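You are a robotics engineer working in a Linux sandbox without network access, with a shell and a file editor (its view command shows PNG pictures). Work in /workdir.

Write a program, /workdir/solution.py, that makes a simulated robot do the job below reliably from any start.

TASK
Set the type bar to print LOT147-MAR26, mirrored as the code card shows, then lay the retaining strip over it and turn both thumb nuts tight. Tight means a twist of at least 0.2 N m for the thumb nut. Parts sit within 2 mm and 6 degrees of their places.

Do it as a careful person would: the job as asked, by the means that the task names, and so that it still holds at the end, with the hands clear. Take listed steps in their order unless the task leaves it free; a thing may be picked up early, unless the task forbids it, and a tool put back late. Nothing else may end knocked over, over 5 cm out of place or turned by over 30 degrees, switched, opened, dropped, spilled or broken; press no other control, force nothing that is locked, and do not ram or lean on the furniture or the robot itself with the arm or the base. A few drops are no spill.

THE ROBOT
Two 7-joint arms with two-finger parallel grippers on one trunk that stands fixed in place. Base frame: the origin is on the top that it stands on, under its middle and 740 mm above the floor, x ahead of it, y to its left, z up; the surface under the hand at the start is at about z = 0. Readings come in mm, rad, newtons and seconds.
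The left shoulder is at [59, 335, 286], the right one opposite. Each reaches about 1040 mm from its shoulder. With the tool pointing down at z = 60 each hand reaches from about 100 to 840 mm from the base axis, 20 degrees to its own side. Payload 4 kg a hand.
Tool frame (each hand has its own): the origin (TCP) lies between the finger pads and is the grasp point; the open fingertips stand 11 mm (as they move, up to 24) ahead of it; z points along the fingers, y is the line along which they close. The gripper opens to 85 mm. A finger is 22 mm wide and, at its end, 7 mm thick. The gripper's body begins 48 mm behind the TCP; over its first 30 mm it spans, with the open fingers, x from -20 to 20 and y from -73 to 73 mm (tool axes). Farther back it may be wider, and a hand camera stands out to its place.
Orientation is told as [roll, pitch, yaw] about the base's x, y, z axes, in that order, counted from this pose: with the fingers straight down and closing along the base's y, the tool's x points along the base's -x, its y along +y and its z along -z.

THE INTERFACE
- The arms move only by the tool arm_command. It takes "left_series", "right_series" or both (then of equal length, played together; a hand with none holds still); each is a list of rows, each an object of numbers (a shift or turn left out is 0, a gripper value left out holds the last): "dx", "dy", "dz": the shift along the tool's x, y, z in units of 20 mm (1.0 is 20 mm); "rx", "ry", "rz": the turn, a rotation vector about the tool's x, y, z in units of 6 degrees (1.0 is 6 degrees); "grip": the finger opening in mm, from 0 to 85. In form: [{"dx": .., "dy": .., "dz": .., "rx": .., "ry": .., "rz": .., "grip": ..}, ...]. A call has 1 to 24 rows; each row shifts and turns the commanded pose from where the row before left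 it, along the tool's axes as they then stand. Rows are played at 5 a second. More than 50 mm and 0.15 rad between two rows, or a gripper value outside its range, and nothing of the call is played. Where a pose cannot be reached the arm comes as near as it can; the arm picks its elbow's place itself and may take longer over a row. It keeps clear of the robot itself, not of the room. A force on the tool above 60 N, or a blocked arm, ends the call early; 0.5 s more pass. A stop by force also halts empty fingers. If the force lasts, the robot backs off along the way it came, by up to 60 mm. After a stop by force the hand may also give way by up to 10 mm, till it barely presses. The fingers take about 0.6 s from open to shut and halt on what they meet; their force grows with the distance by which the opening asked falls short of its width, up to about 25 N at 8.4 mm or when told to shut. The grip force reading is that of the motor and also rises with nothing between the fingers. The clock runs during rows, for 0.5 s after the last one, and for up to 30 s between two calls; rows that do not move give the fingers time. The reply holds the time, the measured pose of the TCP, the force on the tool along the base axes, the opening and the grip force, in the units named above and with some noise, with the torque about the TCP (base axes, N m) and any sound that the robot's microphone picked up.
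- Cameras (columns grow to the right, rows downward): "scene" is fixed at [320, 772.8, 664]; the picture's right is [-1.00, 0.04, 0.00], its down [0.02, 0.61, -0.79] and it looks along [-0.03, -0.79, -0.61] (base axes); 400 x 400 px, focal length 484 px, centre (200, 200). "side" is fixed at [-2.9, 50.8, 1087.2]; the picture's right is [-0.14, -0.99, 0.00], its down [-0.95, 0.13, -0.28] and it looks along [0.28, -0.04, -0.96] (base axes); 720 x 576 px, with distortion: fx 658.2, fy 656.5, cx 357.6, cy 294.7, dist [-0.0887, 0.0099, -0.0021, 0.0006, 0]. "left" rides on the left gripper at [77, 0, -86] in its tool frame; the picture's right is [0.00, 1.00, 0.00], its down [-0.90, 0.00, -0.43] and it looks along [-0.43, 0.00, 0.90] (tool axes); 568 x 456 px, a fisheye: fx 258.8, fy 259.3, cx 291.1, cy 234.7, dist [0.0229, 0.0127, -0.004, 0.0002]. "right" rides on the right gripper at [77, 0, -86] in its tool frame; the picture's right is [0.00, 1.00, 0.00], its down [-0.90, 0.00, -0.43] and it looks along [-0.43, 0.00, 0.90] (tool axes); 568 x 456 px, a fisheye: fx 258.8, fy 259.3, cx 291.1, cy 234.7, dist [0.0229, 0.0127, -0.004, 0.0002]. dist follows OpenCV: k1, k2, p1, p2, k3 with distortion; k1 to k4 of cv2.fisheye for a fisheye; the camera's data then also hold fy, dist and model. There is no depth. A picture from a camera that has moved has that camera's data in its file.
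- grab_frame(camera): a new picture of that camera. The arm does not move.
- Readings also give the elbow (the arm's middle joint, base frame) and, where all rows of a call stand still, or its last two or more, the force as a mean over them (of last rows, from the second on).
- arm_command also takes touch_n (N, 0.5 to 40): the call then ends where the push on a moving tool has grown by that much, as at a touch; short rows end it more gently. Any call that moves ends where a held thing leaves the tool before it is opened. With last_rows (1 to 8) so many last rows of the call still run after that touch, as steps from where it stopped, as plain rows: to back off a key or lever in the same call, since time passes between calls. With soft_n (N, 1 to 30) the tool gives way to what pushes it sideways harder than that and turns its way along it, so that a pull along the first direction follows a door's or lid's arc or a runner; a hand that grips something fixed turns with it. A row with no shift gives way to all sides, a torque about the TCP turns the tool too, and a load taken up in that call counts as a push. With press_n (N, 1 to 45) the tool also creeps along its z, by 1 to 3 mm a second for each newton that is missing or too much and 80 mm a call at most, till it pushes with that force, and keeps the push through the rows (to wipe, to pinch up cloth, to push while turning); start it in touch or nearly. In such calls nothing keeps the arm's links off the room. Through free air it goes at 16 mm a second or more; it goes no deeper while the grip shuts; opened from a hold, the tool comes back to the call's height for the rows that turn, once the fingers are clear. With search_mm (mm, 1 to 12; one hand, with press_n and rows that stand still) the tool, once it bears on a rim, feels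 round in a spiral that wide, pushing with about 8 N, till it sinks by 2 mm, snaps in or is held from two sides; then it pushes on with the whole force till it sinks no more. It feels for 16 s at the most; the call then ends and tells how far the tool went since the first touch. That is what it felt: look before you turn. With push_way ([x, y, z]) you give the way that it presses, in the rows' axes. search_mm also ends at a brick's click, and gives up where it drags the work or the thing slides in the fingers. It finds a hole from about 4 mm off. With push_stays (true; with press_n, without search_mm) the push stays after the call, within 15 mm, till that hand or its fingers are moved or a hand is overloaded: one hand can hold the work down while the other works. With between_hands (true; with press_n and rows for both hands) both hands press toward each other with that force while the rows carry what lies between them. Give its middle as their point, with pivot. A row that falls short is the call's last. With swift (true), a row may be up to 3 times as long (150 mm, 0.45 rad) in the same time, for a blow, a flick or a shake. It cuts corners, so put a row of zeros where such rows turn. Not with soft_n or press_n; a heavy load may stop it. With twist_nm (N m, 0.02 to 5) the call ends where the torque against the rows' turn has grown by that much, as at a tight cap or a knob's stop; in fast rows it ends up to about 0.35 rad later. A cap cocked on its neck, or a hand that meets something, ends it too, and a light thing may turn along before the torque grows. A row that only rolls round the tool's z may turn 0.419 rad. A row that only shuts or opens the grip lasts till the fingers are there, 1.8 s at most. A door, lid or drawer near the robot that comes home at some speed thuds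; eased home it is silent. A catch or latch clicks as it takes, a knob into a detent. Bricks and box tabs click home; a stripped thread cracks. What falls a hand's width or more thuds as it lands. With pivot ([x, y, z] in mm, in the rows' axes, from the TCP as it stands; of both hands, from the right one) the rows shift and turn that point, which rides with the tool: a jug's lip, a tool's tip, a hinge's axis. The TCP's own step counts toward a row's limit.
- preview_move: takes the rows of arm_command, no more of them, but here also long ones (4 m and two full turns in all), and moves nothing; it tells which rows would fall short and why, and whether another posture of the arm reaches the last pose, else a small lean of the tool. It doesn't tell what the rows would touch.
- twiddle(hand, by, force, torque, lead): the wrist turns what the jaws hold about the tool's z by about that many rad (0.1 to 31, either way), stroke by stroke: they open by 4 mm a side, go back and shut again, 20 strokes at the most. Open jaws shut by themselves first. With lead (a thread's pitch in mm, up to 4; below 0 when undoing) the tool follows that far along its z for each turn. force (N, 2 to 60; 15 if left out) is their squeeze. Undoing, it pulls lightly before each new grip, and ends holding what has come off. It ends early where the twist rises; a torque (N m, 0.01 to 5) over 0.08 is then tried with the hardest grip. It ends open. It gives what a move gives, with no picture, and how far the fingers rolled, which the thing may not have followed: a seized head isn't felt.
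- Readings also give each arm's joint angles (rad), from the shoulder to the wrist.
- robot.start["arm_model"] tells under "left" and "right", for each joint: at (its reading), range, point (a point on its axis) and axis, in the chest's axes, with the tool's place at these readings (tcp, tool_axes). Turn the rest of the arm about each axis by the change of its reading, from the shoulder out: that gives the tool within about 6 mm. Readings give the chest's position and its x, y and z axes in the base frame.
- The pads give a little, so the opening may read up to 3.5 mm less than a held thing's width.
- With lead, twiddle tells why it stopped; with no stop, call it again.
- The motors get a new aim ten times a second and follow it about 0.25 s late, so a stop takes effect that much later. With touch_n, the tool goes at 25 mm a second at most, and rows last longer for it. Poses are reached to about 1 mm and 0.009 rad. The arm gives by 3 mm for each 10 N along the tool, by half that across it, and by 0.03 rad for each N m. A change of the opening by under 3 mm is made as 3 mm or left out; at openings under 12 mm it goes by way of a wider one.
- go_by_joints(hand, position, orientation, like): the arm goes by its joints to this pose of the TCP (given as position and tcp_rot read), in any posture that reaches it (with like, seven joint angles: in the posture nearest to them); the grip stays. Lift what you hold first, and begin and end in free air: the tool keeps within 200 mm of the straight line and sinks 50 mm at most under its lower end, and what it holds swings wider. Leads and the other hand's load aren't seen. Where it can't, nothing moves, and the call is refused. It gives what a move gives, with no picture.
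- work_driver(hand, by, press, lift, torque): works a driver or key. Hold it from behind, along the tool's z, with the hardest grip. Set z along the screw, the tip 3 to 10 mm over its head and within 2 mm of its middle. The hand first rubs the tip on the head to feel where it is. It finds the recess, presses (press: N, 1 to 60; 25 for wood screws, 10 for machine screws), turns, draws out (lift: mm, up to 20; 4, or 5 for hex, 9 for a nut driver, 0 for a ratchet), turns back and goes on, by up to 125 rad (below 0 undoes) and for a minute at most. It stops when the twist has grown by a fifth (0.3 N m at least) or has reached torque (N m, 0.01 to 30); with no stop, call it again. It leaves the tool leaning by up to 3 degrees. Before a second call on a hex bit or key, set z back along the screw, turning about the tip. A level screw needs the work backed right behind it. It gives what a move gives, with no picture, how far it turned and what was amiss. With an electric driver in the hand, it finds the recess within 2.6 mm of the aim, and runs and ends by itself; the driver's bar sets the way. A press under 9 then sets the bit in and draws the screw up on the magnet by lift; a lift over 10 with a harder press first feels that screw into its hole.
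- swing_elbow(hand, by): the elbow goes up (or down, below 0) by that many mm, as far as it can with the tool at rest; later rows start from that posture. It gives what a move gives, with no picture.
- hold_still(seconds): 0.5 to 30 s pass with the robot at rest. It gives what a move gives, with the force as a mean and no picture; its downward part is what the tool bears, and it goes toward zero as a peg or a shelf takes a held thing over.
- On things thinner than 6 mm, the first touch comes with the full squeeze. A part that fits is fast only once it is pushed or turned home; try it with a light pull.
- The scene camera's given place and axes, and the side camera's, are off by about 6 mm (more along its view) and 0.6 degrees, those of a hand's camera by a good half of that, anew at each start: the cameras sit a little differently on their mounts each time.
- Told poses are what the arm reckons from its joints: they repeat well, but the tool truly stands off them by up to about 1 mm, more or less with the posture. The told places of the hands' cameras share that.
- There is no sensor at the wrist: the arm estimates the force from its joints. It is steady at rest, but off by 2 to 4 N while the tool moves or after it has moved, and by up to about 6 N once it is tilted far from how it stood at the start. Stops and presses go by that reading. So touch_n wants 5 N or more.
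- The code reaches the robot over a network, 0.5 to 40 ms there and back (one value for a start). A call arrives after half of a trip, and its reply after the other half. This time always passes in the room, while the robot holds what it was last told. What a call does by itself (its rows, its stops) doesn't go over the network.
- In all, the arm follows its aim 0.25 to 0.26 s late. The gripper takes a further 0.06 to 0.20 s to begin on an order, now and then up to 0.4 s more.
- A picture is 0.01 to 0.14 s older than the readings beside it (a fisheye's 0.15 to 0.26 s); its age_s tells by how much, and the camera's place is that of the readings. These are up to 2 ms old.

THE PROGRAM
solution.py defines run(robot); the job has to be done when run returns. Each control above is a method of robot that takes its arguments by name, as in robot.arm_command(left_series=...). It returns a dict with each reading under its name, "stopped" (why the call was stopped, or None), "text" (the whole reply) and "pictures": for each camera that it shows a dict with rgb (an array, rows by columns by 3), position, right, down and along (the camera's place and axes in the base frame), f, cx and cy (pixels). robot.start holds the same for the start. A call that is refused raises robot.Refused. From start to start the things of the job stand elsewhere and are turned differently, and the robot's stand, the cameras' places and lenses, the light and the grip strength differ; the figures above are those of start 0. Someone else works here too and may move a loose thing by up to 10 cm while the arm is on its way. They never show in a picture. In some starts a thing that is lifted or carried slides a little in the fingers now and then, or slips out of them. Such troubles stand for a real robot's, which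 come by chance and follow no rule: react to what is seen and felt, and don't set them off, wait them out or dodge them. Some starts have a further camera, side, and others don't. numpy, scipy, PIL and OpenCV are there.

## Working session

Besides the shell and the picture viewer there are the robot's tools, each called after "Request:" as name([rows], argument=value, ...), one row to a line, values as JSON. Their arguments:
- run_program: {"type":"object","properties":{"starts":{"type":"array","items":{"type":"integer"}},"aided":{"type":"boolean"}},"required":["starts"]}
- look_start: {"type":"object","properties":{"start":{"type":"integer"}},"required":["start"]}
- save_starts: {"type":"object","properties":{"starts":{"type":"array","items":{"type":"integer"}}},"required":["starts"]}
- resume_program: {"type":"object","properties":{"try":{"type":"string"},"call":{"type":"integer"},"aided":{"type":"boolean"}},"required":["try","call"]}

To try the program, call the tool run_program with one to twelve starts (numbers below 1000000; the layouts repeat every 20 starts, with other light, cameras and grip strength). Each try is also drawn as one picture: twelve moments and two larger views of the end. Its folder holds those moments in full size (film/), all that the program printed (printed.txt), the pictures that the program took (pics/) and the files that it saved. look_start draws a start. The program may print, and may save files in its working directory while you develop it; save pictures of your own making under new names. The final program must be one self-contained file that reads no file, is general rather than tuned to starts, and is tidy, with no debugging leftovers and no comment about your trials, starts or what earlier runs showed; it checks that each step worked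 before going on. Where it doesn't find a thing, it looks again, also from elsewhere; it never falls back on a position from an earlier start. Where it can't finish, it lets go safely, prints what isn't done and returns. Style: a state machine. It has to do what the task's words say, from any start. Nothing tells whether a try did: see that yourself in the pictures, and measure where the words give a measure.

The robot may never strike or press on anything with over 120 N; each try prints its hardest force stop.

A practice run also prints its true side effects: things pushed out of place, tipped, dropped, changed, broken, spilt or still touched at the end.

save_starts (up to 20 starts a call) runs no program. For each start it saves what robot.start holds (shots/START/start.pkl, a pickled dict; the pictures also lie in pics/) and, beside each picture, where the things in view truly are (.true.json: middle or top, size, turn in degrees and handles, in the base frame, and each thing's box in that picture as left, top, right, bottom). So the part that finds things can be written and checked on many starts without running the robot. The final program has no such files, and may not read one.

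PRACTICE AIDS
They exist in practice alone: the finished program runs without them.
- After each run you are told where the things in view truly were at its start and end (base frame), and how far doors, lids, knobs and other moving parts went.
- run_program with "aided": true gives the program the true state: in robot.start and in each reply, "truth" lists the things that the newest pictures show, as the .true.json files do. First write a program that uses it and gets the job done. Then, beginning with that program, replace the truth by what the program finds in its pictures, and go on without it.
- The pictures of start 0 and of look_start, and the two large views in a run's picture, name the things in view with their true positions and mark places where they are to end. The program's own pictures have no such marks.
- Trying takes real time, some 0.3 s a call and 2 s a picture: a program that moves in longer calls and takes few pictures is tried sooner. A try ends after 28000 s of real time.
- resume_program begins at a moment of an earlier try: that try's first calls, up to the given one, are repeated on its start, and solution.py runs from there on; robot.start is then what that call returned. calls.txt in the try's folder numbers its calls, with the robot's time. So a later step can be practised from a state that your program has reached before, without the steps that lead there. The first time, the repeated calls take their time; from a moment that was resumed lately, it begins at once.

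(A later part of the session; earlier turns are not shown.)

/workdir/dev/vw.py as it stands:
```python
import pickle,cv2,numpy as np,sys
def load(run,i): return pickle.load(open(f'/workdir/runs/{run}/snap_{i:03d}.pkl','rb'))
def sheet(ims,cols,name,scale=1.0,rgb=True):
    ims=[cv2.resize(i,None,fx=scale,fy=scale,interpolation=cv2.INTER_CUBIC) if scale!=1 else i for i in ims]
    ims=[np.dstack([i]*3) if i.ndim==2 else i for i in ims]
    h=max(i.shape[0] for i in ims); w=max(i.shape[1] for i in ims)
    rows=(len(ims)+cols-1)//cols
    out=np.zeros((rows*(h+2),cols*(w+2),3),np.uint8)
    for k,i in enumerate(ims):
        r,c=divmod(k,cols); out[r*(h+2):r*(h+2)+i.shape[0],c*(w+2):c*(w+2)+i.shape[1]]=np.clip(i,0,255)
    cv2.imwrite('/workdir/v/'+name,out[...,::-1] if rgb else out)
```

```bash
cd /workdir; cat src/e_scene.py src/f_plan.py
```

```text
# ---------------------------------------------------------------- scene

TABLE_MIDDLE, TABLE_HALF, CELL = np.array([370.0, 0.0, 0.0]), (330.0, 580.0), 2.5
MAST_COLUMNS, ARM_RADIUS, HAND_RADIUS = [((10.0, 0.0), 60.0, 150.0), ((-10.0, 0.0), 45.0, np.inf)], 55.0, 80.0
LOOSE_TOP = TRAY_FLOOR + SLUG_HIGH


class Scene:
    """Where the things stand, as far as the cameras have told, and how much room they leave."""

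    def __init__(self, arms):
        self.arms = arms
        self.slugs = {sign: Slug(sign) for sign in FONT}
        self.strip, self.nuts = Strip(), [Nut(1), Nut(-1)]
        self.steps = [self.slugs[sign] for sign in CODE] + [self.strip] + self.nuts
        self.bar, self.specks, self.trays = None, [], []
        self.card_y = self.card_x = np.zeros(1)

    def loose(self):
        return [part for part in [*self.slugs.values(), self.strip, *self.nuts] if part.place is not None and not part.done]

    def survey(self, views):
        """Takes the places of everything that is not yet put in from views of the whole table."""
        table = grid(*TABLE_HALF, CELL) + TABLE_MIDDLE
        self.bar = self.bar or self.find_bar(views, table + 18 * UP)
        if self.bar is None:
            raise Trouble("the type bar is not in sight")
        if not self.strip.done:
            strip = find_strip(views, table + (REST_TOP + STRIP_THICK) * UP)
            self.strip.place = strip and Place(strip.p + REST_TOP * UP, strip.yaw)
        self.find_cards(views, table)
        self.find_specks(views, table + 28 * UP)
        waiting = [nut for nut in self.nuts if not nut.done]
        found = [point for score, point in find_nuts(views, TABLE_MIDDLE + NUT_HIGH * UP, *TABLE_HALF, self.is_table) if score > 0.4]
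        found = sorted(found[:len(waiting)], key=lambda point: point[1])
        for nut in waiting:
            nut.place = Place(found.pop(0) - NUT_HIGH * UP, self.bar.yaw) if found else None

    @staticmethod
    def find_bar(views, table):
        tone, seen = mosaic(views, table, "tone")
        grey = morph(seen & (tone > 0.55) & (tone < 1.7), cv2.MORPH_CLOSE, 1)
        for blob in blobs(morph(grey, cv2.MORPH_OPEN, 7), 1500):
            place, size = long_box(table[blob])
            if abs(size[0] - PLATE_SIZE[0]) < 40 and abs(size[1] - PLATE_SIZE[1]) < 25:
                return place
        return None

    def find_cards(self, views, table):
        """Finds the line at the table's far side where the standing cards and other large things begin."""
        tone, seen = mosaic(views, table, "tone")
        pale = seen & (tone > 0.55) & (table[..., 0] > self.bar.p[0] + 100)
        if self.strip.place is not None:
            pale &= box_gap(table, self.strip.place, STRIP_SIZE) > 10
        large = morph(morph(pale, cv2.MORPH_CLOSE, 3), cv2.MORPH_OPEN, 8)
        front = np.where(large, table[..., 0], table[-1, 0, 0] - 60).min(axis=0)
        self.card_y = table[0, :, 1]
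        self.card_x = ndimage.grey_erosion(front, structure=-0.3 * CELL * np.abs(np.arange(-12, 13)))

    def find_specks(self, views, table):
        """Notes the small pale things on the table, which have to be read from close by."""
        tone, seen = mosaic(views, table, "tone")
        ground = cv2.medianBlur(np.clip(50 * tone + 128, 0, 255).astype(np.uint8), 25) / 50 - 128 / 50
        pale = morph(seen & (tone > np.maximum(ground + 0.45, 0.2)) & (tone < 1.7) & self.is_table(table), cv2.MORPH_OPEN, 1)
        specks = [table[blob].mean(axis=0) for blob in blobs(pale, 14) if blob.sum() < 500]
        self.specks = [speck for speck in specks if self.card_gap(speck * [1, 1, 0]) > 20]
        for slug in self.slugs.values():
            slug.place = slug.place if slug.done else None

    def read_slugs(self, view, centre):
        """Notes the places of the slugs that stand round a point at the height of their faces, and gives them."""
        read = []
        for _, sign, face in find_faces(view, centre, 120, self.is_table):
            slug = self.slugs[sign]
            if not slug.done and slug not in read:
                if slug.place is None or apart(slug.place.p, face.p) > 5:
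                    self.trays.append(Place(face.p * [1, 1, 0], face.yaw))
                slug.place = slug.stand_under(face, self.bar.yaw)
                self.specks = [speck for speck in self.specks if apart(speck, face.p) > 18]
                read.append(slug)
        return read

    def robot_gap(self, points):
        columns = MAST_COLUMNS + [(arm.shoulder[:2], ARM_RADIUS, np.inf) for arm in self.arms]
        return np.min([np.maximum(np.linalg.norm(points[..., :2] - middle, axis=-1) - radius, points[..., 2] - top)
                       for middle, radius, top in columns], axis=0)

    def card_gap(self, points):
        face = np.interp(points[..., 1], self.card_y, self.card_x) + CARD_LEAN * np.minimum(points[..., 2], CARD_HIGH)
        return np.maximum(face - points[..., 0], points[..., 2] - CARD_HIGH)

    def is_table(self, points):
        """Which points lie over the table or a tray."""
        level_points = points * [1, 1, 0]
        free = (self.card_gap(level_points) > 4) & (self.robot_gap(points) > 15) & (box_gap(points, self.bar, PLATE_SIZE) > 6)
        if self.strip.place is not None and not self.strip.done:
            free &= box_gap(points, self.strip.place, STRIP_SIZE) > 6
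        return free

    def tall_gap(self, points, arm):
        """The distance of points from the cards and from the rest of the robot, with its other hand parked."""
        other = next(other for other in self.arms if other is not arm).parking.p
        hand = np.maximum(np.linalg.norm(points[..., :2] - other[:2], axis=-1) - HAND_RADIUS, other[2] - 25 - points[..., 2])
        return np.minimum(np.minimum(self.card_gap(points), self.robot_gap(points)), hand).min()

    def travel_gap(self, points, arm):
        """The distance of points from everything, wherever the loose things may be."""
        bar = np.maximum(box_gap(points, self.bar, PLATE_SIZE), points[..., 2] - POCKET_FLOOR - SLUG_HIGH) if self.bar else np.inf
        return min(self.tall_gap(points, arm), np.min(bar), points[..., 2].min() - LOOSE_TOP)

    def low_gap(self, points, part):
        """The distance of points from the bar and from the loose things other than this part."""
        blocks = [(other.place, other.size, other.place.p[2] + other.high) for other in self.loose() if other is not part]
        blocks += [(Place(speck), (26.0, 26.0), LOOSE_TOP) for speck in self.specks]
        blocks += [(self.bar, PLATE_SIZE, PLATE_TOP), (self.bar, BAR_SIZE, POCKET_FLOOR + SLUG_HIGH)]
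        return min(np.maximum(box_gap(points, place, size), points[..., 2] - top).min() for place, size, top in blocks)

    def free_spots(self, part):
        """Points of the bare table beyond the bar that leave room for a hand, the nearest to the part first."""
        if part is self.strip:
            return []
        points = (grid(150, 60, 30) @ about_z(self.bar.yaw).T + self.bar.p + [130, 0, 0]).reshape(-1, 3)
        spots = [point for point in points if self.card_gap(point) > 60 and self.low_gap(point, part) > 40
                 and all(box_gap(point, tray, (76.0, 84.0)) > 25 for tray in self.trays)]
        return sorted(spots, key=lambda point: apart(point, part.place.p))


def hull_points(poses, opening, load=None):
    """The outside of the hand, and of a load given in the tool frame, at each of the poses."""
    hull = hand_hull(round(opening))
    hull = hull if load is None else np.concatenate([hull, load])
    return np.concatenate([pose.p + hull @ pose.axes.T for pose in poses])


# ---------------------------------------------------------------- planning

TRAVEL_HEIGHTS, TRAVEL_GAP = (0.0, 90.0, 120.0, 160.0, 200.0, 250.0, 300.0, 350.0), 8.0
HOVER = POCKET_FLOOR + SLUG_HIGH + 10.0


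@dataclass(frozen=True, eq=False)
class Plan:
    """A grasp and the place to which it brings the part: its own, or a spot from which it is taken anew."""
    cost: float
    grasp: Grasp
    target: Place
    final: bool


def thinned(poses, step=36.0, turn=8.4):
    """As few of the poses as keep the steps between them within that shift and turn; the first is left out."""
    kept = [poses[0]]
    for pose, following in zip(poses[1:], poses[2:]):
        if (np.linalg.norm(following.p - kept[-1].p) > step
                or math.hypot(following.yaw - kept[-1].yaw, following.tilt - kept[-1].tilt) > turn):
            kept.append(pose)
    return kept[1:] + [poses[-1]]


class Planner:
    """Chooses routes, places to look from and grasps."""

    def __init__(self, scene):
        self.scene = scene

    def is_free(self, arm, pose, opening=60.0):
        return arm.reaches(pose) and self.scene.travel_gap(hull_points([pose], opening), arm) > TRAVEL_GAP

    def route(self, arm, goal, opening, load=None):
        """Poses that lead up as far as needed, across and down to the goal."""
        for height in TRAVEL_HEIGHTS:
            start, end = arm.pose.at_least(height), goal.at_least(height)
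            across = [start, *line(start, arm.eased(start), 9.0), *map(arm.eased, line(start, end, 9.0, 2.75)),
                      *line(arm.eased(end), end, 9.0)]
            if (all(arm.reaches(pose, 4.0) for pose in across)
                    and self.scene.travel_gap(hull_points(across, opening, load), arm) > TRAVEL_GAP):
                up = line(arm.pose, start, 30.0) + [start] if start.p[2] > arm.pose.p[2] + 1 else []
                down = [end] + line(end, goal, 30.0) if end.p[2] > goal.p[2] + 1 else []
                return up + thinned(across) + down + [goal] * 2
        raise Trouble(f"the {arm.name} hand has no free way")

    def overlooks(self, arm, point, height, yaws):
        """Free poses with the camera about over a point, the best first."""
        for rise, behind, yaw, aside in itertools.product((0, 40, 90), (10, -30, 50, 90), yaws, (0, -60, 60)):
            shift = Pose(point, yaw).axes @ [behind - CAMERA_AT[0], aside, 0]
            pose = arm.wound(Pose((point + shift) * [1, 1, 0] + (height + rise) * UP, yaw))
            if self.is_free(arm, pose):
                yield pose

    def first_look(self, part, grasp):
        yaws = grasp.pose.yaw + np.array([0.0, 90.0, -90.0])
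        for pose in self.overlooks(grasp.arm, part.place.p, part.look_height, yaws):
            return pose
        raise Trouble(f"no hand can look at the {part.name}")

    def second_look(self, part, grasp, first):
        """A pose, over the grasp where that can be, from which the camera sees the part at another angle."""
        def slope(camera):
            ray = camera - part.place.p - part.high * UP
            return ray / ray[2]

        arm, yaws = grasp.arm, grasp.arm.pose.yaw + np.array([0.0, 90.0, -90.0])
        over = [] if grasp.pose.tilt else [grasp.pose.at_least(height) for height in (75.0, 95.0, 120.0)]
        for pose in itertools.chain(over, self.overlooks(arm, part.place.p, 95.0, yaws)):
            if (self.is_free(arm, pose, grasp.width + part.finger_room)
                    and apart(slope(pose.p + pose.axes @ CAMERA_AT), slope(first.place)) > 0.3):
                return pose
        raise Trouble(f"no hand can look at the {part.name}")

    def pose_cost(self, part, grasp, pose, swing=0.0):
        """How awkward it is to come down to a pose and to turn there; infinite where it cannot be done."""
        arm, opening = grasp.arm, grasp.width + part.finger_room
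        poses = [pose] + [replace(pose, yaw=pose.yaw - turn) for turn in np.arange(swing, 0, -20)]
        if not all(arm.reaches(each) for each in poses) or not self.is_free(arm, pose.at_least(120.0), opening):
            return math.inf
        gap = self.scene.tall_gap(hull_points(poses, opening), arm)
        return max(arm.strain(each) for each in poses) + max(0.0, 1 - gap / 25) ** 2 if gap > 3 else math.inf

    def grasp_cost(self, part, grasp, present):
        arm, cost = grasp.arm, self.pose_cost(part, grasp, grasp.pose)
        if cost == math.inf:
            return cost
        gap = self.scene.low_gap(hull_points([grasp.pose], grasp.width + part.finger_room), part)
        cost += 3 * max(0.0, 1 - gap / 8) ** 2 + abs(grasp.pose.tilt) / 30 if gap > 0.5 else math.inf
        return cost + (abs(grasp.pose.yaw - arm.pose.yaw) / 900 if arm is present else 0.3) - arm.side * part.place.p[1] / 1000

    def direct(self, part, present):
        """The best plan that puts the part in its place at once, or None."""
        plans = []
        for grasp in (grasp for arm in self.scene.arms for grasp in part.grasps(arm)):
            cost = self.grasp_cost(part, grasp, present)
            for target in part.targets(grasp) if cost < math.inf else []:
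                pose = grasp.pose_for(target)
                turning = abs(pose.yaw - grasp.pose.yaw) / 900
                plans.append(Plan(cost + turning + self.pose_cost(part, grasp, pose, part.swing), grasp, target, True))
        return min((plan for plan in plans if plan.cost < math.inf), key=lambda plan: plan.cost, default=None)

    def by_way_of_spot(self, part, present):
        """The best plan that brings the part to a free spot from which it can be put in its place, or None."""
        grasps = [(self.grasp_cost(part, grasp, present), grasp) for arm in self.scene.arms for grasp in part.other_grasps(arm)]
        best = sorted((pair for pair in grasps if pair[0] < math.inf), key=lambda pair: pair[0])[:3]
        return self.to_spot(part, [grasp for _, grasp in best], present) if best else None

    def to_spot(self, part, grasps, present):
        """A plan with one of these grasps for the nearest free spot at which the part is handy, or None."""
        for spot, turn in itertools.product(self.scene.free_spots(part)[:6], (0.0, 180.0, 90.0, -90.0)):
            target = Place(spot, self.scene.bar.yaw + turn)
            for grasp in grasps if self.is_handy(part, target, present) else []:
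                if self.pose_cost(part, grasp, grasp.pose_for(target)) < 0.5:
                    return Plan(0.0, grasp, target, False)
        return None

    def is_handy(self, part, place, present):
        """Whether the part could be put in at once if it stood at that place."""
        actual, part.place = part.place, place
        plan = self.direct(part, present)
        part.place = actual
        return plan is not None

    def plan(self, part, present):
        plan = self.direct(part, present) or self.by_way_of_spot(part, present)
        if plan is None:
            raise Trouble(f"no hand can take the {part.name}")
        return plan
```

```bash
cd /workdir; cat src/g_job.py; cat dev/hook.py; cat dev/lib.py dev/ed.py; ls dev runs runs/015_start44 | head -150
```

```text
# ---------------------------------------------------------------- the job

MOST_TROUBLES = 14
TIGHT_TORQUE = 0.22


class Job:
    """The state machine. Each state is a method that gives the next state, or None at the end."""

    def __init__(self, robot):
        self.robot = robot
        self.arms = [Arm(name, robot) for name in ("left", "right")]
        self.scene = Scene(self.arms)
        self.planner = Planner(self.scene)
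        self.arm, self.part, self.plan, self.held = self.arms[0], None, None, None
        self.troubles = 0

    def run(self):
        state = self.begin
        while state is not None:
            try:
                state = state()
            except (Trouble, self.robot.Refused) as trouble:
                state = self.after_trouble(trouble, state)

    # -------- moves

    def travel(self, goal, opening=None):
        arm, load = self.arm, None
        if self.held is not None:
            load = (self.part.corners(self.held.place) - self.held.pose.p) @ self.held.pose.axes
        arm.move(self.planner.route(arm, goal, self.held.width if self.held else opening or arm.opening, load), opening)

    def park(self):
        if np.linalg.norm(self.arm.pose.p - self.arm.parking.p) > 20:
            self.travel(self.arm.parking)
        if self.arm.is_bent_back:
            self.arm.straighten()

    def use(self, arm):
        if arm is not self.arm:
            self.park()
            self.arm = arm

    def view_from(self, pose, opening=None):
        self.travel(pose, opening)
        return self.arm.view()

    def view_of(self, point, height):
        """A view from above a point, by the arm on that side if it can."""
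        for arm in sorted(self.arms, key=lambda arm: -arm.side * point[1] - 100 * (arm is self.arm)):
            for pose in self.planner.overlooks(arm, point, height, (90 * arm.side, 180, -90 * arm.side, 0)):
                self.use(arm)
                return self.view_from(pose, 60.0)
        return None

    def look_in_hand(self, allowed):
        """Notes how the part sits in the fingers, which may differ by that much from what was known."""
        view, expected = self.arm.view(), self.held.place_at(*self.arm.measured())
        seen = self.part.find_in_hand(view, expected)
        if seen is None or apart(seen.p, expected.p) > allowed:
            raise Trouble(f"the {self.part.name} has shifted in the fingers")
        self.held = replace(self.held, pose=self.arm.pose_reached(), place=seen)
        return view

    # -------- states

    def begin(self):
        for arm in self.arms:
            learn_colours(arm.view(self.robot.start["pictures"][arm.name]))
        self.use(self.arms[1])
        self.park()
        return self.survey

    def survey(self):
        """Looks over the whole table, each hand over its half."""
        views = []
        for arm in sorted(self.arms, key=lambda arm: arm is not self.arm):
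            self.use(arm)
            shift = 40.0 * (self.troubles % 3 - 1) if self.troubles else 0.0
            for y in (150.0 + shift, 380.0 + shift):
                pose = arm.wound(Pose(np.array([340.0, y * arm.side, 290.0]), 90 * arm.side))
                views.append(self.view_from(arm.eased(pose), 85.0))
        self.scene.survey(views)
        return self.calibrate

    def calibrate(self):
        """Lets each hand look at the empty bar from several sides, to learn its camera's mount and the bar's place."""
        bar = self.scene.bar
        for arm in sorted((arm for arm in self.arms if arm.bar is None), key=lambda arm: arm is not self.arm):
            self.use(arm)
            sides = [(110, 90 * arm.side), (-20, 90 * arm.side), (-20, 180), (-90, -90 * arm.side)]
            poses = [arm.eased(arm.wound(Pose(bar.p + [0.0, y * arm.side, 115.0], yaw))) for y, yaw in sides]
            views = [self.view_from(pose, 60.0) for pose in poses]
            mount, place, share = calibrate(views[2:] + views[:2], bar)
            if share < 0.7:
                raise Trouble(f"the {arm.name} camera's views of the bar do not agree")
            arm.eye.mount, arm.bar = mount, place
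            self.scene.bar = place
        return self.choose_part

    def choose_part(self):
        self.part = next((part for part in self.scene.steps if not part.done), None)
        if self.part is None:
            return self.finish
        if self.arm.is_bent_back:
            self.park()
        return self.search if self.part.place is None else self.find_part

    def search(self):
        """Reads the next group of unread slugs."""
        specks = self.scene.specks
        if not isinstance(self.part, Slug) or not specks:
            raise Trouble(f"the {self.part.name} is not in sight")
        groups = [[other for other in specks if apart(other, speck) < 110] for speck in specks]
        centre = np.mean(max(groups, key=len), axis=0) * [1, 1, 0] + (TRAY_FLOOR + GLYPH_Z) * UP
        nearest = min(specks, key=lambda speck: apart(speck, centre))
        view = self.view_of(centre, 125.0)
        self.scene.specks = [speck for speck in specks if speck is not nearest]
        if view is not None:
            self.scene.read_slugs(view, centre)
        return self.choose_part

    def find_part(self):
        """Looks at the part from above and then from where the hand comes down, which gives its height too."""
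        part, expected = self.part, self.part.place
        grasp = self.planner.plan(part, self.arm).grasp
        self.use(grasp.arm)
        first = self.view_from(self.planner.first_look(part, grasp), grasp.width + part.finger_room)
        if not part.sight(first, self.scene):
            raise Trouble(f"the {part.name} is no longer where it was")
        grasp = self.planner.plan(part, self.arm).grasp
        if apart(part.place.p, expected.p) > 30 or grasp.arm is not self.arm:
            return self.find_part
        place = part.measure(first, self.view_from(self.planner.second_look(part, grasp, first)))
        if place is None:
            self.count_trouble(f"the {part.name} has moved")
            return self.find_part
        part.place = place
        return self.pick_up

    def pick_up(self):
        part = self.part
        self.plan = self.planner.plan(part, self.arm)
        grasp = self.plan.grasp
        self.use(grasp.arm)
        arm, clear = self.arm, max(12.0, part.high - part.tip_height + 6)
        self.travel(grasp.pose.raised(clear), grasp.width + part.finger_room)
        if arm.lower(clear):
            raise Trouble(f"the fingers touched something beside the {part.name}")
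        width = arm.grip(0.0)
        if not -3.5 < width - grasp.width < 2.0:
            raise Trouble(f"the fingers did not close on the {part.name}")
        self.held = grasp
        if self.plan.final:
            self.look_in_hand(6.0)
        arm.move(line(arm.pose, arm.pose.raised(LOOSE_TOP + TRAVEL_GAP + 2 - part.place.p[2]), 12.0))
        return self.carry if self.plan.final else self.set_down

    def carry(self):
        """Brings the part over its place and looks how it sits in the fingers."""
        part, arm, target = self.part, self.arm, self.plan.target
        self.travel(self.held.pose_for(target).raised(HOVER - target.p[2]))
        view = self.look_in_hand(1.2)
        if isinstance(part, Slug):
            shift = fit_bar(view, arm.bar, CODE.index(part.sign) + 2).p - arm.bar.p
            self.plan = replace(self.plan, target=Place(target.p + shift, target.yaw))
        return self.put_in

    def put_in(self):
        """Lowers the part into its place, feeling for the way in where it meets a rim."""
        part, arm = self.part, self.arm
        seated = self.held.pose_for(self.plan.target)
        above = part.rim - part.seat + 4
        arm.go(seated.raised(above), step=10.0)
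        touched = arm.lower(0.0, above + 3)
        if touched and arm.pose.p[2] - seated.p[2] > part.seat_doubt:
            arm.feel_in(8, 3)
        if abs(arm.pose.p[2] - seated.p[2]) > part.seat_doubt + 2:
            raise Trouble(f"the {part.name} did not go in")
        return self.run_down if isinstance(part, Nut) else self.check_seat

    def let_go(self):
        self.arm.grip(self.held.width + self.part.release_room)
        self.held = None
        self.arm.move(line(self.arm.pose, self.arm.pose.raised(30.0), 15.0))

    def check_seat(self):
        part, target = self.part, self.plan.target
        pose = self.held.pose_for(target).raised(45.0)
        self.let_go()
        self.arm.go(pose)
        part.place = part.find_near(self.arm.view(), target)
        if part.place is None or apart(part.place.p, target.p) > 1.8 or abs(wrapped(part.place.yaw - target.yaw)) > 6:
            raise Trouble(f"the {part.name} does not sit in its place")
        part.done = True
        return self.choose_part

    def set_down(self):
        """Stands the part on a free spot, from which it is taken anew."""
        pose = self.held.pose_for(self.plan.target)
        self.travel(pose.raised(16.0))
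        self.arm.lower(10.0, 10.0)
        self.let_go()
        self.part.place = self.plan.target
        return self.find_part

    def strokes(self, start, count):
        """Turns the nut clockwise, in strokes short enough for the fingers to pass the end slug."""
        nut, arm = self.part, self.arm
        for _ in range(count):
            start = start.raised(-THREAD_PITCH * nut.swing / 360).at_least(self.lowest)
            end = replace(start, yaw=start.yaw - nut.swing)
            arm.move([0.0, *line(start, end, turn=23.5), end, NUT_WIDE + nut.release_room, *line(end, start, turn=23.5)], free=False)
        return start

    def run_down(self):
        """Turns the nut down its thread till it is tight."""
        nut, arm, target = self.part, self.arm, self.plan.target
        free_thread = nut.seat - BAR_TOP - STRIP_THICK
        self.lowest = self.held.pose_for(target).p[2] - free_thread
        start = arm.pose.raised(self.lowest + free_thread - arm.pose.p[2])
        self.held = None
        start = self.strokes(start, round(360 * free_thread / THREAD_PITCH / nut.swing) + 2)
        for _ in range(6):
            start = self.strokes(start, 4)
            reading = self.robot.twiddle(hand=arm.name, by=1.0, force=60, torque=TIGHT_TORQUE, lead=THREAD_PITCH)
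            arm.take_over(reading)
            arm.opening = arm.value("gripper_width")
            arm.go(start)
            if "rose to the torque" in (reading["stopped"] or ""):
                self.strokes(start, 4)
                arm.move(line(arm.pose, arm.pose.raised(35.0), 15.0))
                nut.done = True
                return self.choose_part
        raise Trouble(f"the {nut.name} does not get tight")

    def finish(self):
        self.park()
        missing = [part.name for part in self.scene.steps if not part.done]
        print("Not done: " + ", ".join(missing) if missing else "Done: the type is set and clamped.")
        return None

    # -------- troubles

    def count_trouble(self, what):
        print(what)
        self.troubles += 1

    def after_trouble(self, trouble, state):
        self.count_trouble(trouble)
        if state == self.finish:
            return None
        return self.recover if self.troubles <= MOST_TROUBLES else self.finish

    def recover(self):
        """Stands down what the hand still holds; else frees the hand and looks over the table anew."""
        arm = self.arm
        if self.held is not None and abs(arm.grip(0.0) - self.held.width) < 4:
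            arm.go(arm.pose.raised(max(0.0, HOVER - self.held.place_at(*arm.measured()).p[2])), step=15.0)
            self.plan = self.planner.to_spot(self.part, [self.held], arm) or Plan(0.0, self.held, self.part.place, False)
            return self.set_down
        self.held = None
        arm.grip(min(85.0, max(arm.opening, arm.value("gripper_width") + 12)))
        arm.go(arm.pose.at_least(100.0), step=15.0)
        return self.survey


def run(robot):
    Job(robot).run()


# ---- development hook
import pickle as _pickle, time as _time
_count = [0]
_tag = [""]
_truth = [None]


def _view(self, picture=None):
    truth = self.robot.start.get("truth")
    if picture is None:
        reply = self.robot.grab_frame(camera=self.name)
        picture, truth = reply["pictures"][self.name], reply.get("truth")
    _truth[0] = truth
    tcp, tool = self.measured()
    pic = dict(picture)
    pic["rgb"] = cv2.imencode(".png", np.asarray(picture["rgb"]))[1]
    _pickle.dump(dict(picture=pic, arm=self.name, tcp=tcp, tool=tool, opening=self.value("gripper_width"), truth=truth,
                      tag=_tag[0], mount=self.eye.mount.copy(), wood=self.eye.wood, paper=self.eye.paper,
                      time=self.reading["time"]), open(f"view_{_count[0]:03d}.pkl", "wb"))
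    _count[0] += 1
    return View(picture, self.eye, tcp, tool, self.value("gripper_width"))


Arm.view = _view
_log = open("log.txt", "w")


def log(*a):
    print(*a, file=_log, flush=True)


def _f(x, n=1):
    if isinstance(x, Place):
        return f"{np.round(x.p, n).tolist()}@{x.yaw:.{n}f}"
    if isinstance(x, Pose):
        return f"{np.round(x.p, n).tolist()}@{x.yaw:.{n}f}" + (f"t{x.tilt:.0f}" if abs(x.tilt) > 1 else "")
    return str(x)


_NAMES = dict(zip('LOT147-MAR2635F', 'letter l,letter o,letter t,figure one,figure four,figure seven,dash,letter m,letter a,letter r,figure two,figure six,figure three,figure five,letter f'.split(',')))


def _true(part):
    key = _NAMES[part.sign] + " slug" if isinstance(part, Slug) else "retaining strip" if isinstance(part, Strip) else "nut"
    return [(t["centre"], t["yaw"], t.get("tilt")) for t in _truth[0] or [] if key in t["name"]]


class _Spy:
    def __init__(self, robot):
        self._r, self.start, self.Refused, self.n = robot, robot.start, robot.Refused, 0

    def __getattr__(self, name):
        def call(**kw):
            self.n += 1
            r = getattr(self._r, name)(**kw)
            if name == "grab_frame" and self.n < 6:
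                log("grab keys", list(r))
            if name != "grab_frame":
                h = kw.get("hand") or ("left" if "left_series" in kw else "right")
                extra = {k: v for k, v in r.items() if not k.startswith(("left_", "right_", "chest", "text", "time", "stopped", "pictures", "truth")) and "joints allow" not in k}
                q = r[h + "_joint angles"]
                if r["stopped"] or extra or name == "go_by_joints" or max(abs(q[0]), abs(q[2]), abs(q[6])) > 2.9 or r[h + "_elbow"][2] < 500:
                    log("      call", self.n, name, h[0], r[h + "_position"], "F", r[h + "_ft_force"], "w", r[h + "_gripper_width"], (r["stopped"] or "").replace("the force on the tool changed by as much as was asked; the commanded pose now lies on the row's line, as far along as the tool got", "TOUCH"), extra or "",
                        ("q", q, r[h + "_elbow"]) if max(abs(q[0]), abs(q[2]), abs(q[6])) > 2.9 or r[h + "_elbow"][2] < 500 else "")
            return r
        return call


def _wrap(name):
    inner = getattr(Job, name)

    def state(self):
        _tag[0] = name + ":" + (self.part.name if self.part else "")
        n0, v0, c0 = self.robot.n, _count[0], _time.process_time()
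        before = self.held
        try:
            return inner(self)
        except Exception as e:
            log("   !!", repr(e))
            raise
        finally:
            more = ""
            if name == "calibrate":
                more = [(a.name, np.round(a.eye.mount * [1, 1, 1, 57.3, 57.3, 57.3], 2).tolist(), _f(a.bar, 2)) for a in self.arms]
            if name == "survey":
                more = f"bar {_f(self.scene.bar)} strip {_f(self.scene.strip.place)} nuts {[_f(n.place) for n in self.scene.nuts]} specks {len(self.scene.specks)}"
            if name == "search":
                more = "".join(s for s, p in self.scene.slugs.items() if p.place is not None) + f" specks {len(self.scene.specks)}"
            if name in ("find_part", "check_seat"):
                more = f"{_f(self.part.place)} true {_true(self.part)}"
            if name == "check_seat" and self.part.place is not None:
                more += f" off {np.round(self.part.place.p - self.plan.target.p, 2).tolist()}"
            if name == "pick_up" and self.plan:
                more = f"{_f(self.plan.grasp.pose)} final {self.plan.final} w {self.arm.value('gripper_width')}"
            log(f"{n0} v{v0} t{self.arm.reading['time']:.0f} c{_time.process_time() - c0:.0f}", self.arm.name[0], _tag[0], more)
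    state.__name__ = name
    setattr(Job, name, state)


_inner_look = Job.look_in_hand


def _look(self, allowed):
    before = self.held
    try:
        return _inner_look(self, allowed)
    finally:
        e = before.place_at(*self.arm.measured())
        log(f"      in hand at {_f(self.arm.pose_reached())} exp {_f(e)} moved {np.round((self.held.place.p - e.p) @ self.held.pose.axes, 2).tolist() if self.held is not before else None} {wrapped(self.held.place.yaw - e.yaw):.1f} true {_true(self.part)}")


Job.look_in_hand = _look
for _name in "recover survey calibrate search find_part pick_up carry put_in check_seat set_down run_down finish".split():
    _wrap(_name)


def run(robot):
    Job(_Spy(robot)).run()
import sys,pickle,glob,json,numpy as np,cv2,types,os
sys.path.insert(0,'/workdir/dev')
from vw import sheet,load
def build():
    src=''.join(open(f).read() for f in sorted(glob.glob('/workdir/src/[a-y]_*.py')))
    open('/workdir/dev/sol.py','w').write(src)
build()
import sol
from sol import *
def tool_of(rpy): return Rotation.from_euler('xyz',rpy).as_matrix()@TOOL_DOWN
def start_views(i):
    s=pickle.load(open(f'/workdir/shots/{i}/start.pkl','rb'))
    V=[View(s['pictures'][h],Eye(),np.array(s[h+'_position']),tool_of(s[h+'_tcp_rot']),85) for h in('left','right')]
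    T={}
    for f in glob.glob(f'/workdir/shots/{i}/pics/*.true.json'):
        for t in json.load(open(f))['things']: T[t['name']+str(t['centre'])*('nut' in t['name'])]=t
    return s,V,T
NAMES=dict(zip('letter l,letter o,letter t,figure one,figure four,figure seven,dash,letter m,letter a,letter r,figure two,figure six,figure three,figure five,letter f'.split(','),'LOT147-MAR2635F'))
def load_view(path,eye=None):
    d=pickle.load(open(path,'rb')); pic=dict(d['picture']); pic['rgb']=cv2.imdecode(pic['rgb'],cv2.IMREAD_UNCHANGED)
    if eye is None:
        eye=Eye(); eye.mount=d['mount']; eye.wood=d['wood']; eye.paper=d['paper']
    v=View(pic,eye,d['tcp'],d['tool'],d['opening']); v.rgb=pic['rgb']; v.truth=d['truth']; v.tag=d['tag']; v.arm=d['arm']; v.time=d['time']
    return v
def run_views(run,shared=True):
    eyes={'left':Eye(),'right':Eye()}; out=[]
    for f in sorted(glob.glob(f'/workdir/runs/{run}/view_*.pkl')):
        arm=pickle.load(open(f,'rb'))['arm']
        out.append(load_view(f,eyes[arm] if shared else None))
    return out
def truth_of(views):
    T={}
    for v in views:
        for t in v.truth or []: T[t['name']+str([round(c/20) for c in t['centre']])*('nut' in t['name'])]=t
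    return T
def sub(p,*pairs):
    p='/workdir/src/'+p; s=open(p).read()
    for a,b in zip(pairs[::2],pairs[1::2]):
        assert s.count(a)==1,(s.count(a),a)
        s=s.replace(a,b)
    open(p,'w').write(s)
dev:
ba.py
base.py
base2.py
cal1.py
d0.npy
ed.py
edge.py
ex1.py
ex2.py
ex3.py
ex4.py
ex5.py
ex6.py
ex7.py
ex8.py
ex9.py
geo.py
hook.py
lib.py
sol.py
t1.py
t10.py
t11.py
t12.py
t13.py
t14.py
t15.py
t2.py
t3.py
t4.py
t5.py
t6.py
t7.py
t8.py
t9.py
tplan.py
vw.py
x004.npy

runs:
002_start3
003_start0
004_start0
005_start0
006_start0
007_start0
008_start0
009_start0
010_start0
011_start0
012_start20
012_start21
012_start22
012_start23
012_start24
012_start25
012_start26
012_start27
012_start28
012_start29
013_start42
014_start41
014_start42
014_start43
014_start48
015_start41
015_start44
015_start45
015_start46
015_start47
015_start49
015_start50
015_start51
015_start52
015_start53
015_start54
015_start55

runs/015_start44:
calls.txt
film
film.png
log.txt
pics
printed.txt
solution.py
view_000.pkl
view_001.pkl
view_002.pkl
view_003.pkl
view_004.pkl
view_005.pkl
view_006.pkl
view_007.pkl
view_008.pkl
view_009.pkl
view_010.pkl
view_011.pkl
view_012.pkl
view_013.pkl
view_014.pkl
view_015.pkl
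view_016.pkl
view_017.pkl
view_018.pkl
view_019.pkl
view_020.pkl
view_021.pkl
view_022.pkl
view_023.pkl
view_024.pkl
view_025.pkl
view_026.pkl
view_027.pkl
view_028.pkl
view_029.pkl
view_030.pkl
view_031.pkl
view_032.pkl
view_033.pkl
view_034.pkl
view_035.pkl
view_036.pkl
view_037.pkl
view_038.pkl
view_039.pkl
view_040.pkl
view_041.pkl
view_042.pkl
view_043.pkl
view_044.pkl
view_045.pkl
view_046.pkl
view_047.pkl
view_048.pkl
view_049.pkl
view_050.pkl
view_051.pkl
view_052.pkl
view_053.pkl
view_054.pkl
view_055.pkl
view_056.pkl
view_057.pkl
view_058.pkl
view_059.pkl
view_060.pkl
view_061.pkl
view_062.pkl
```

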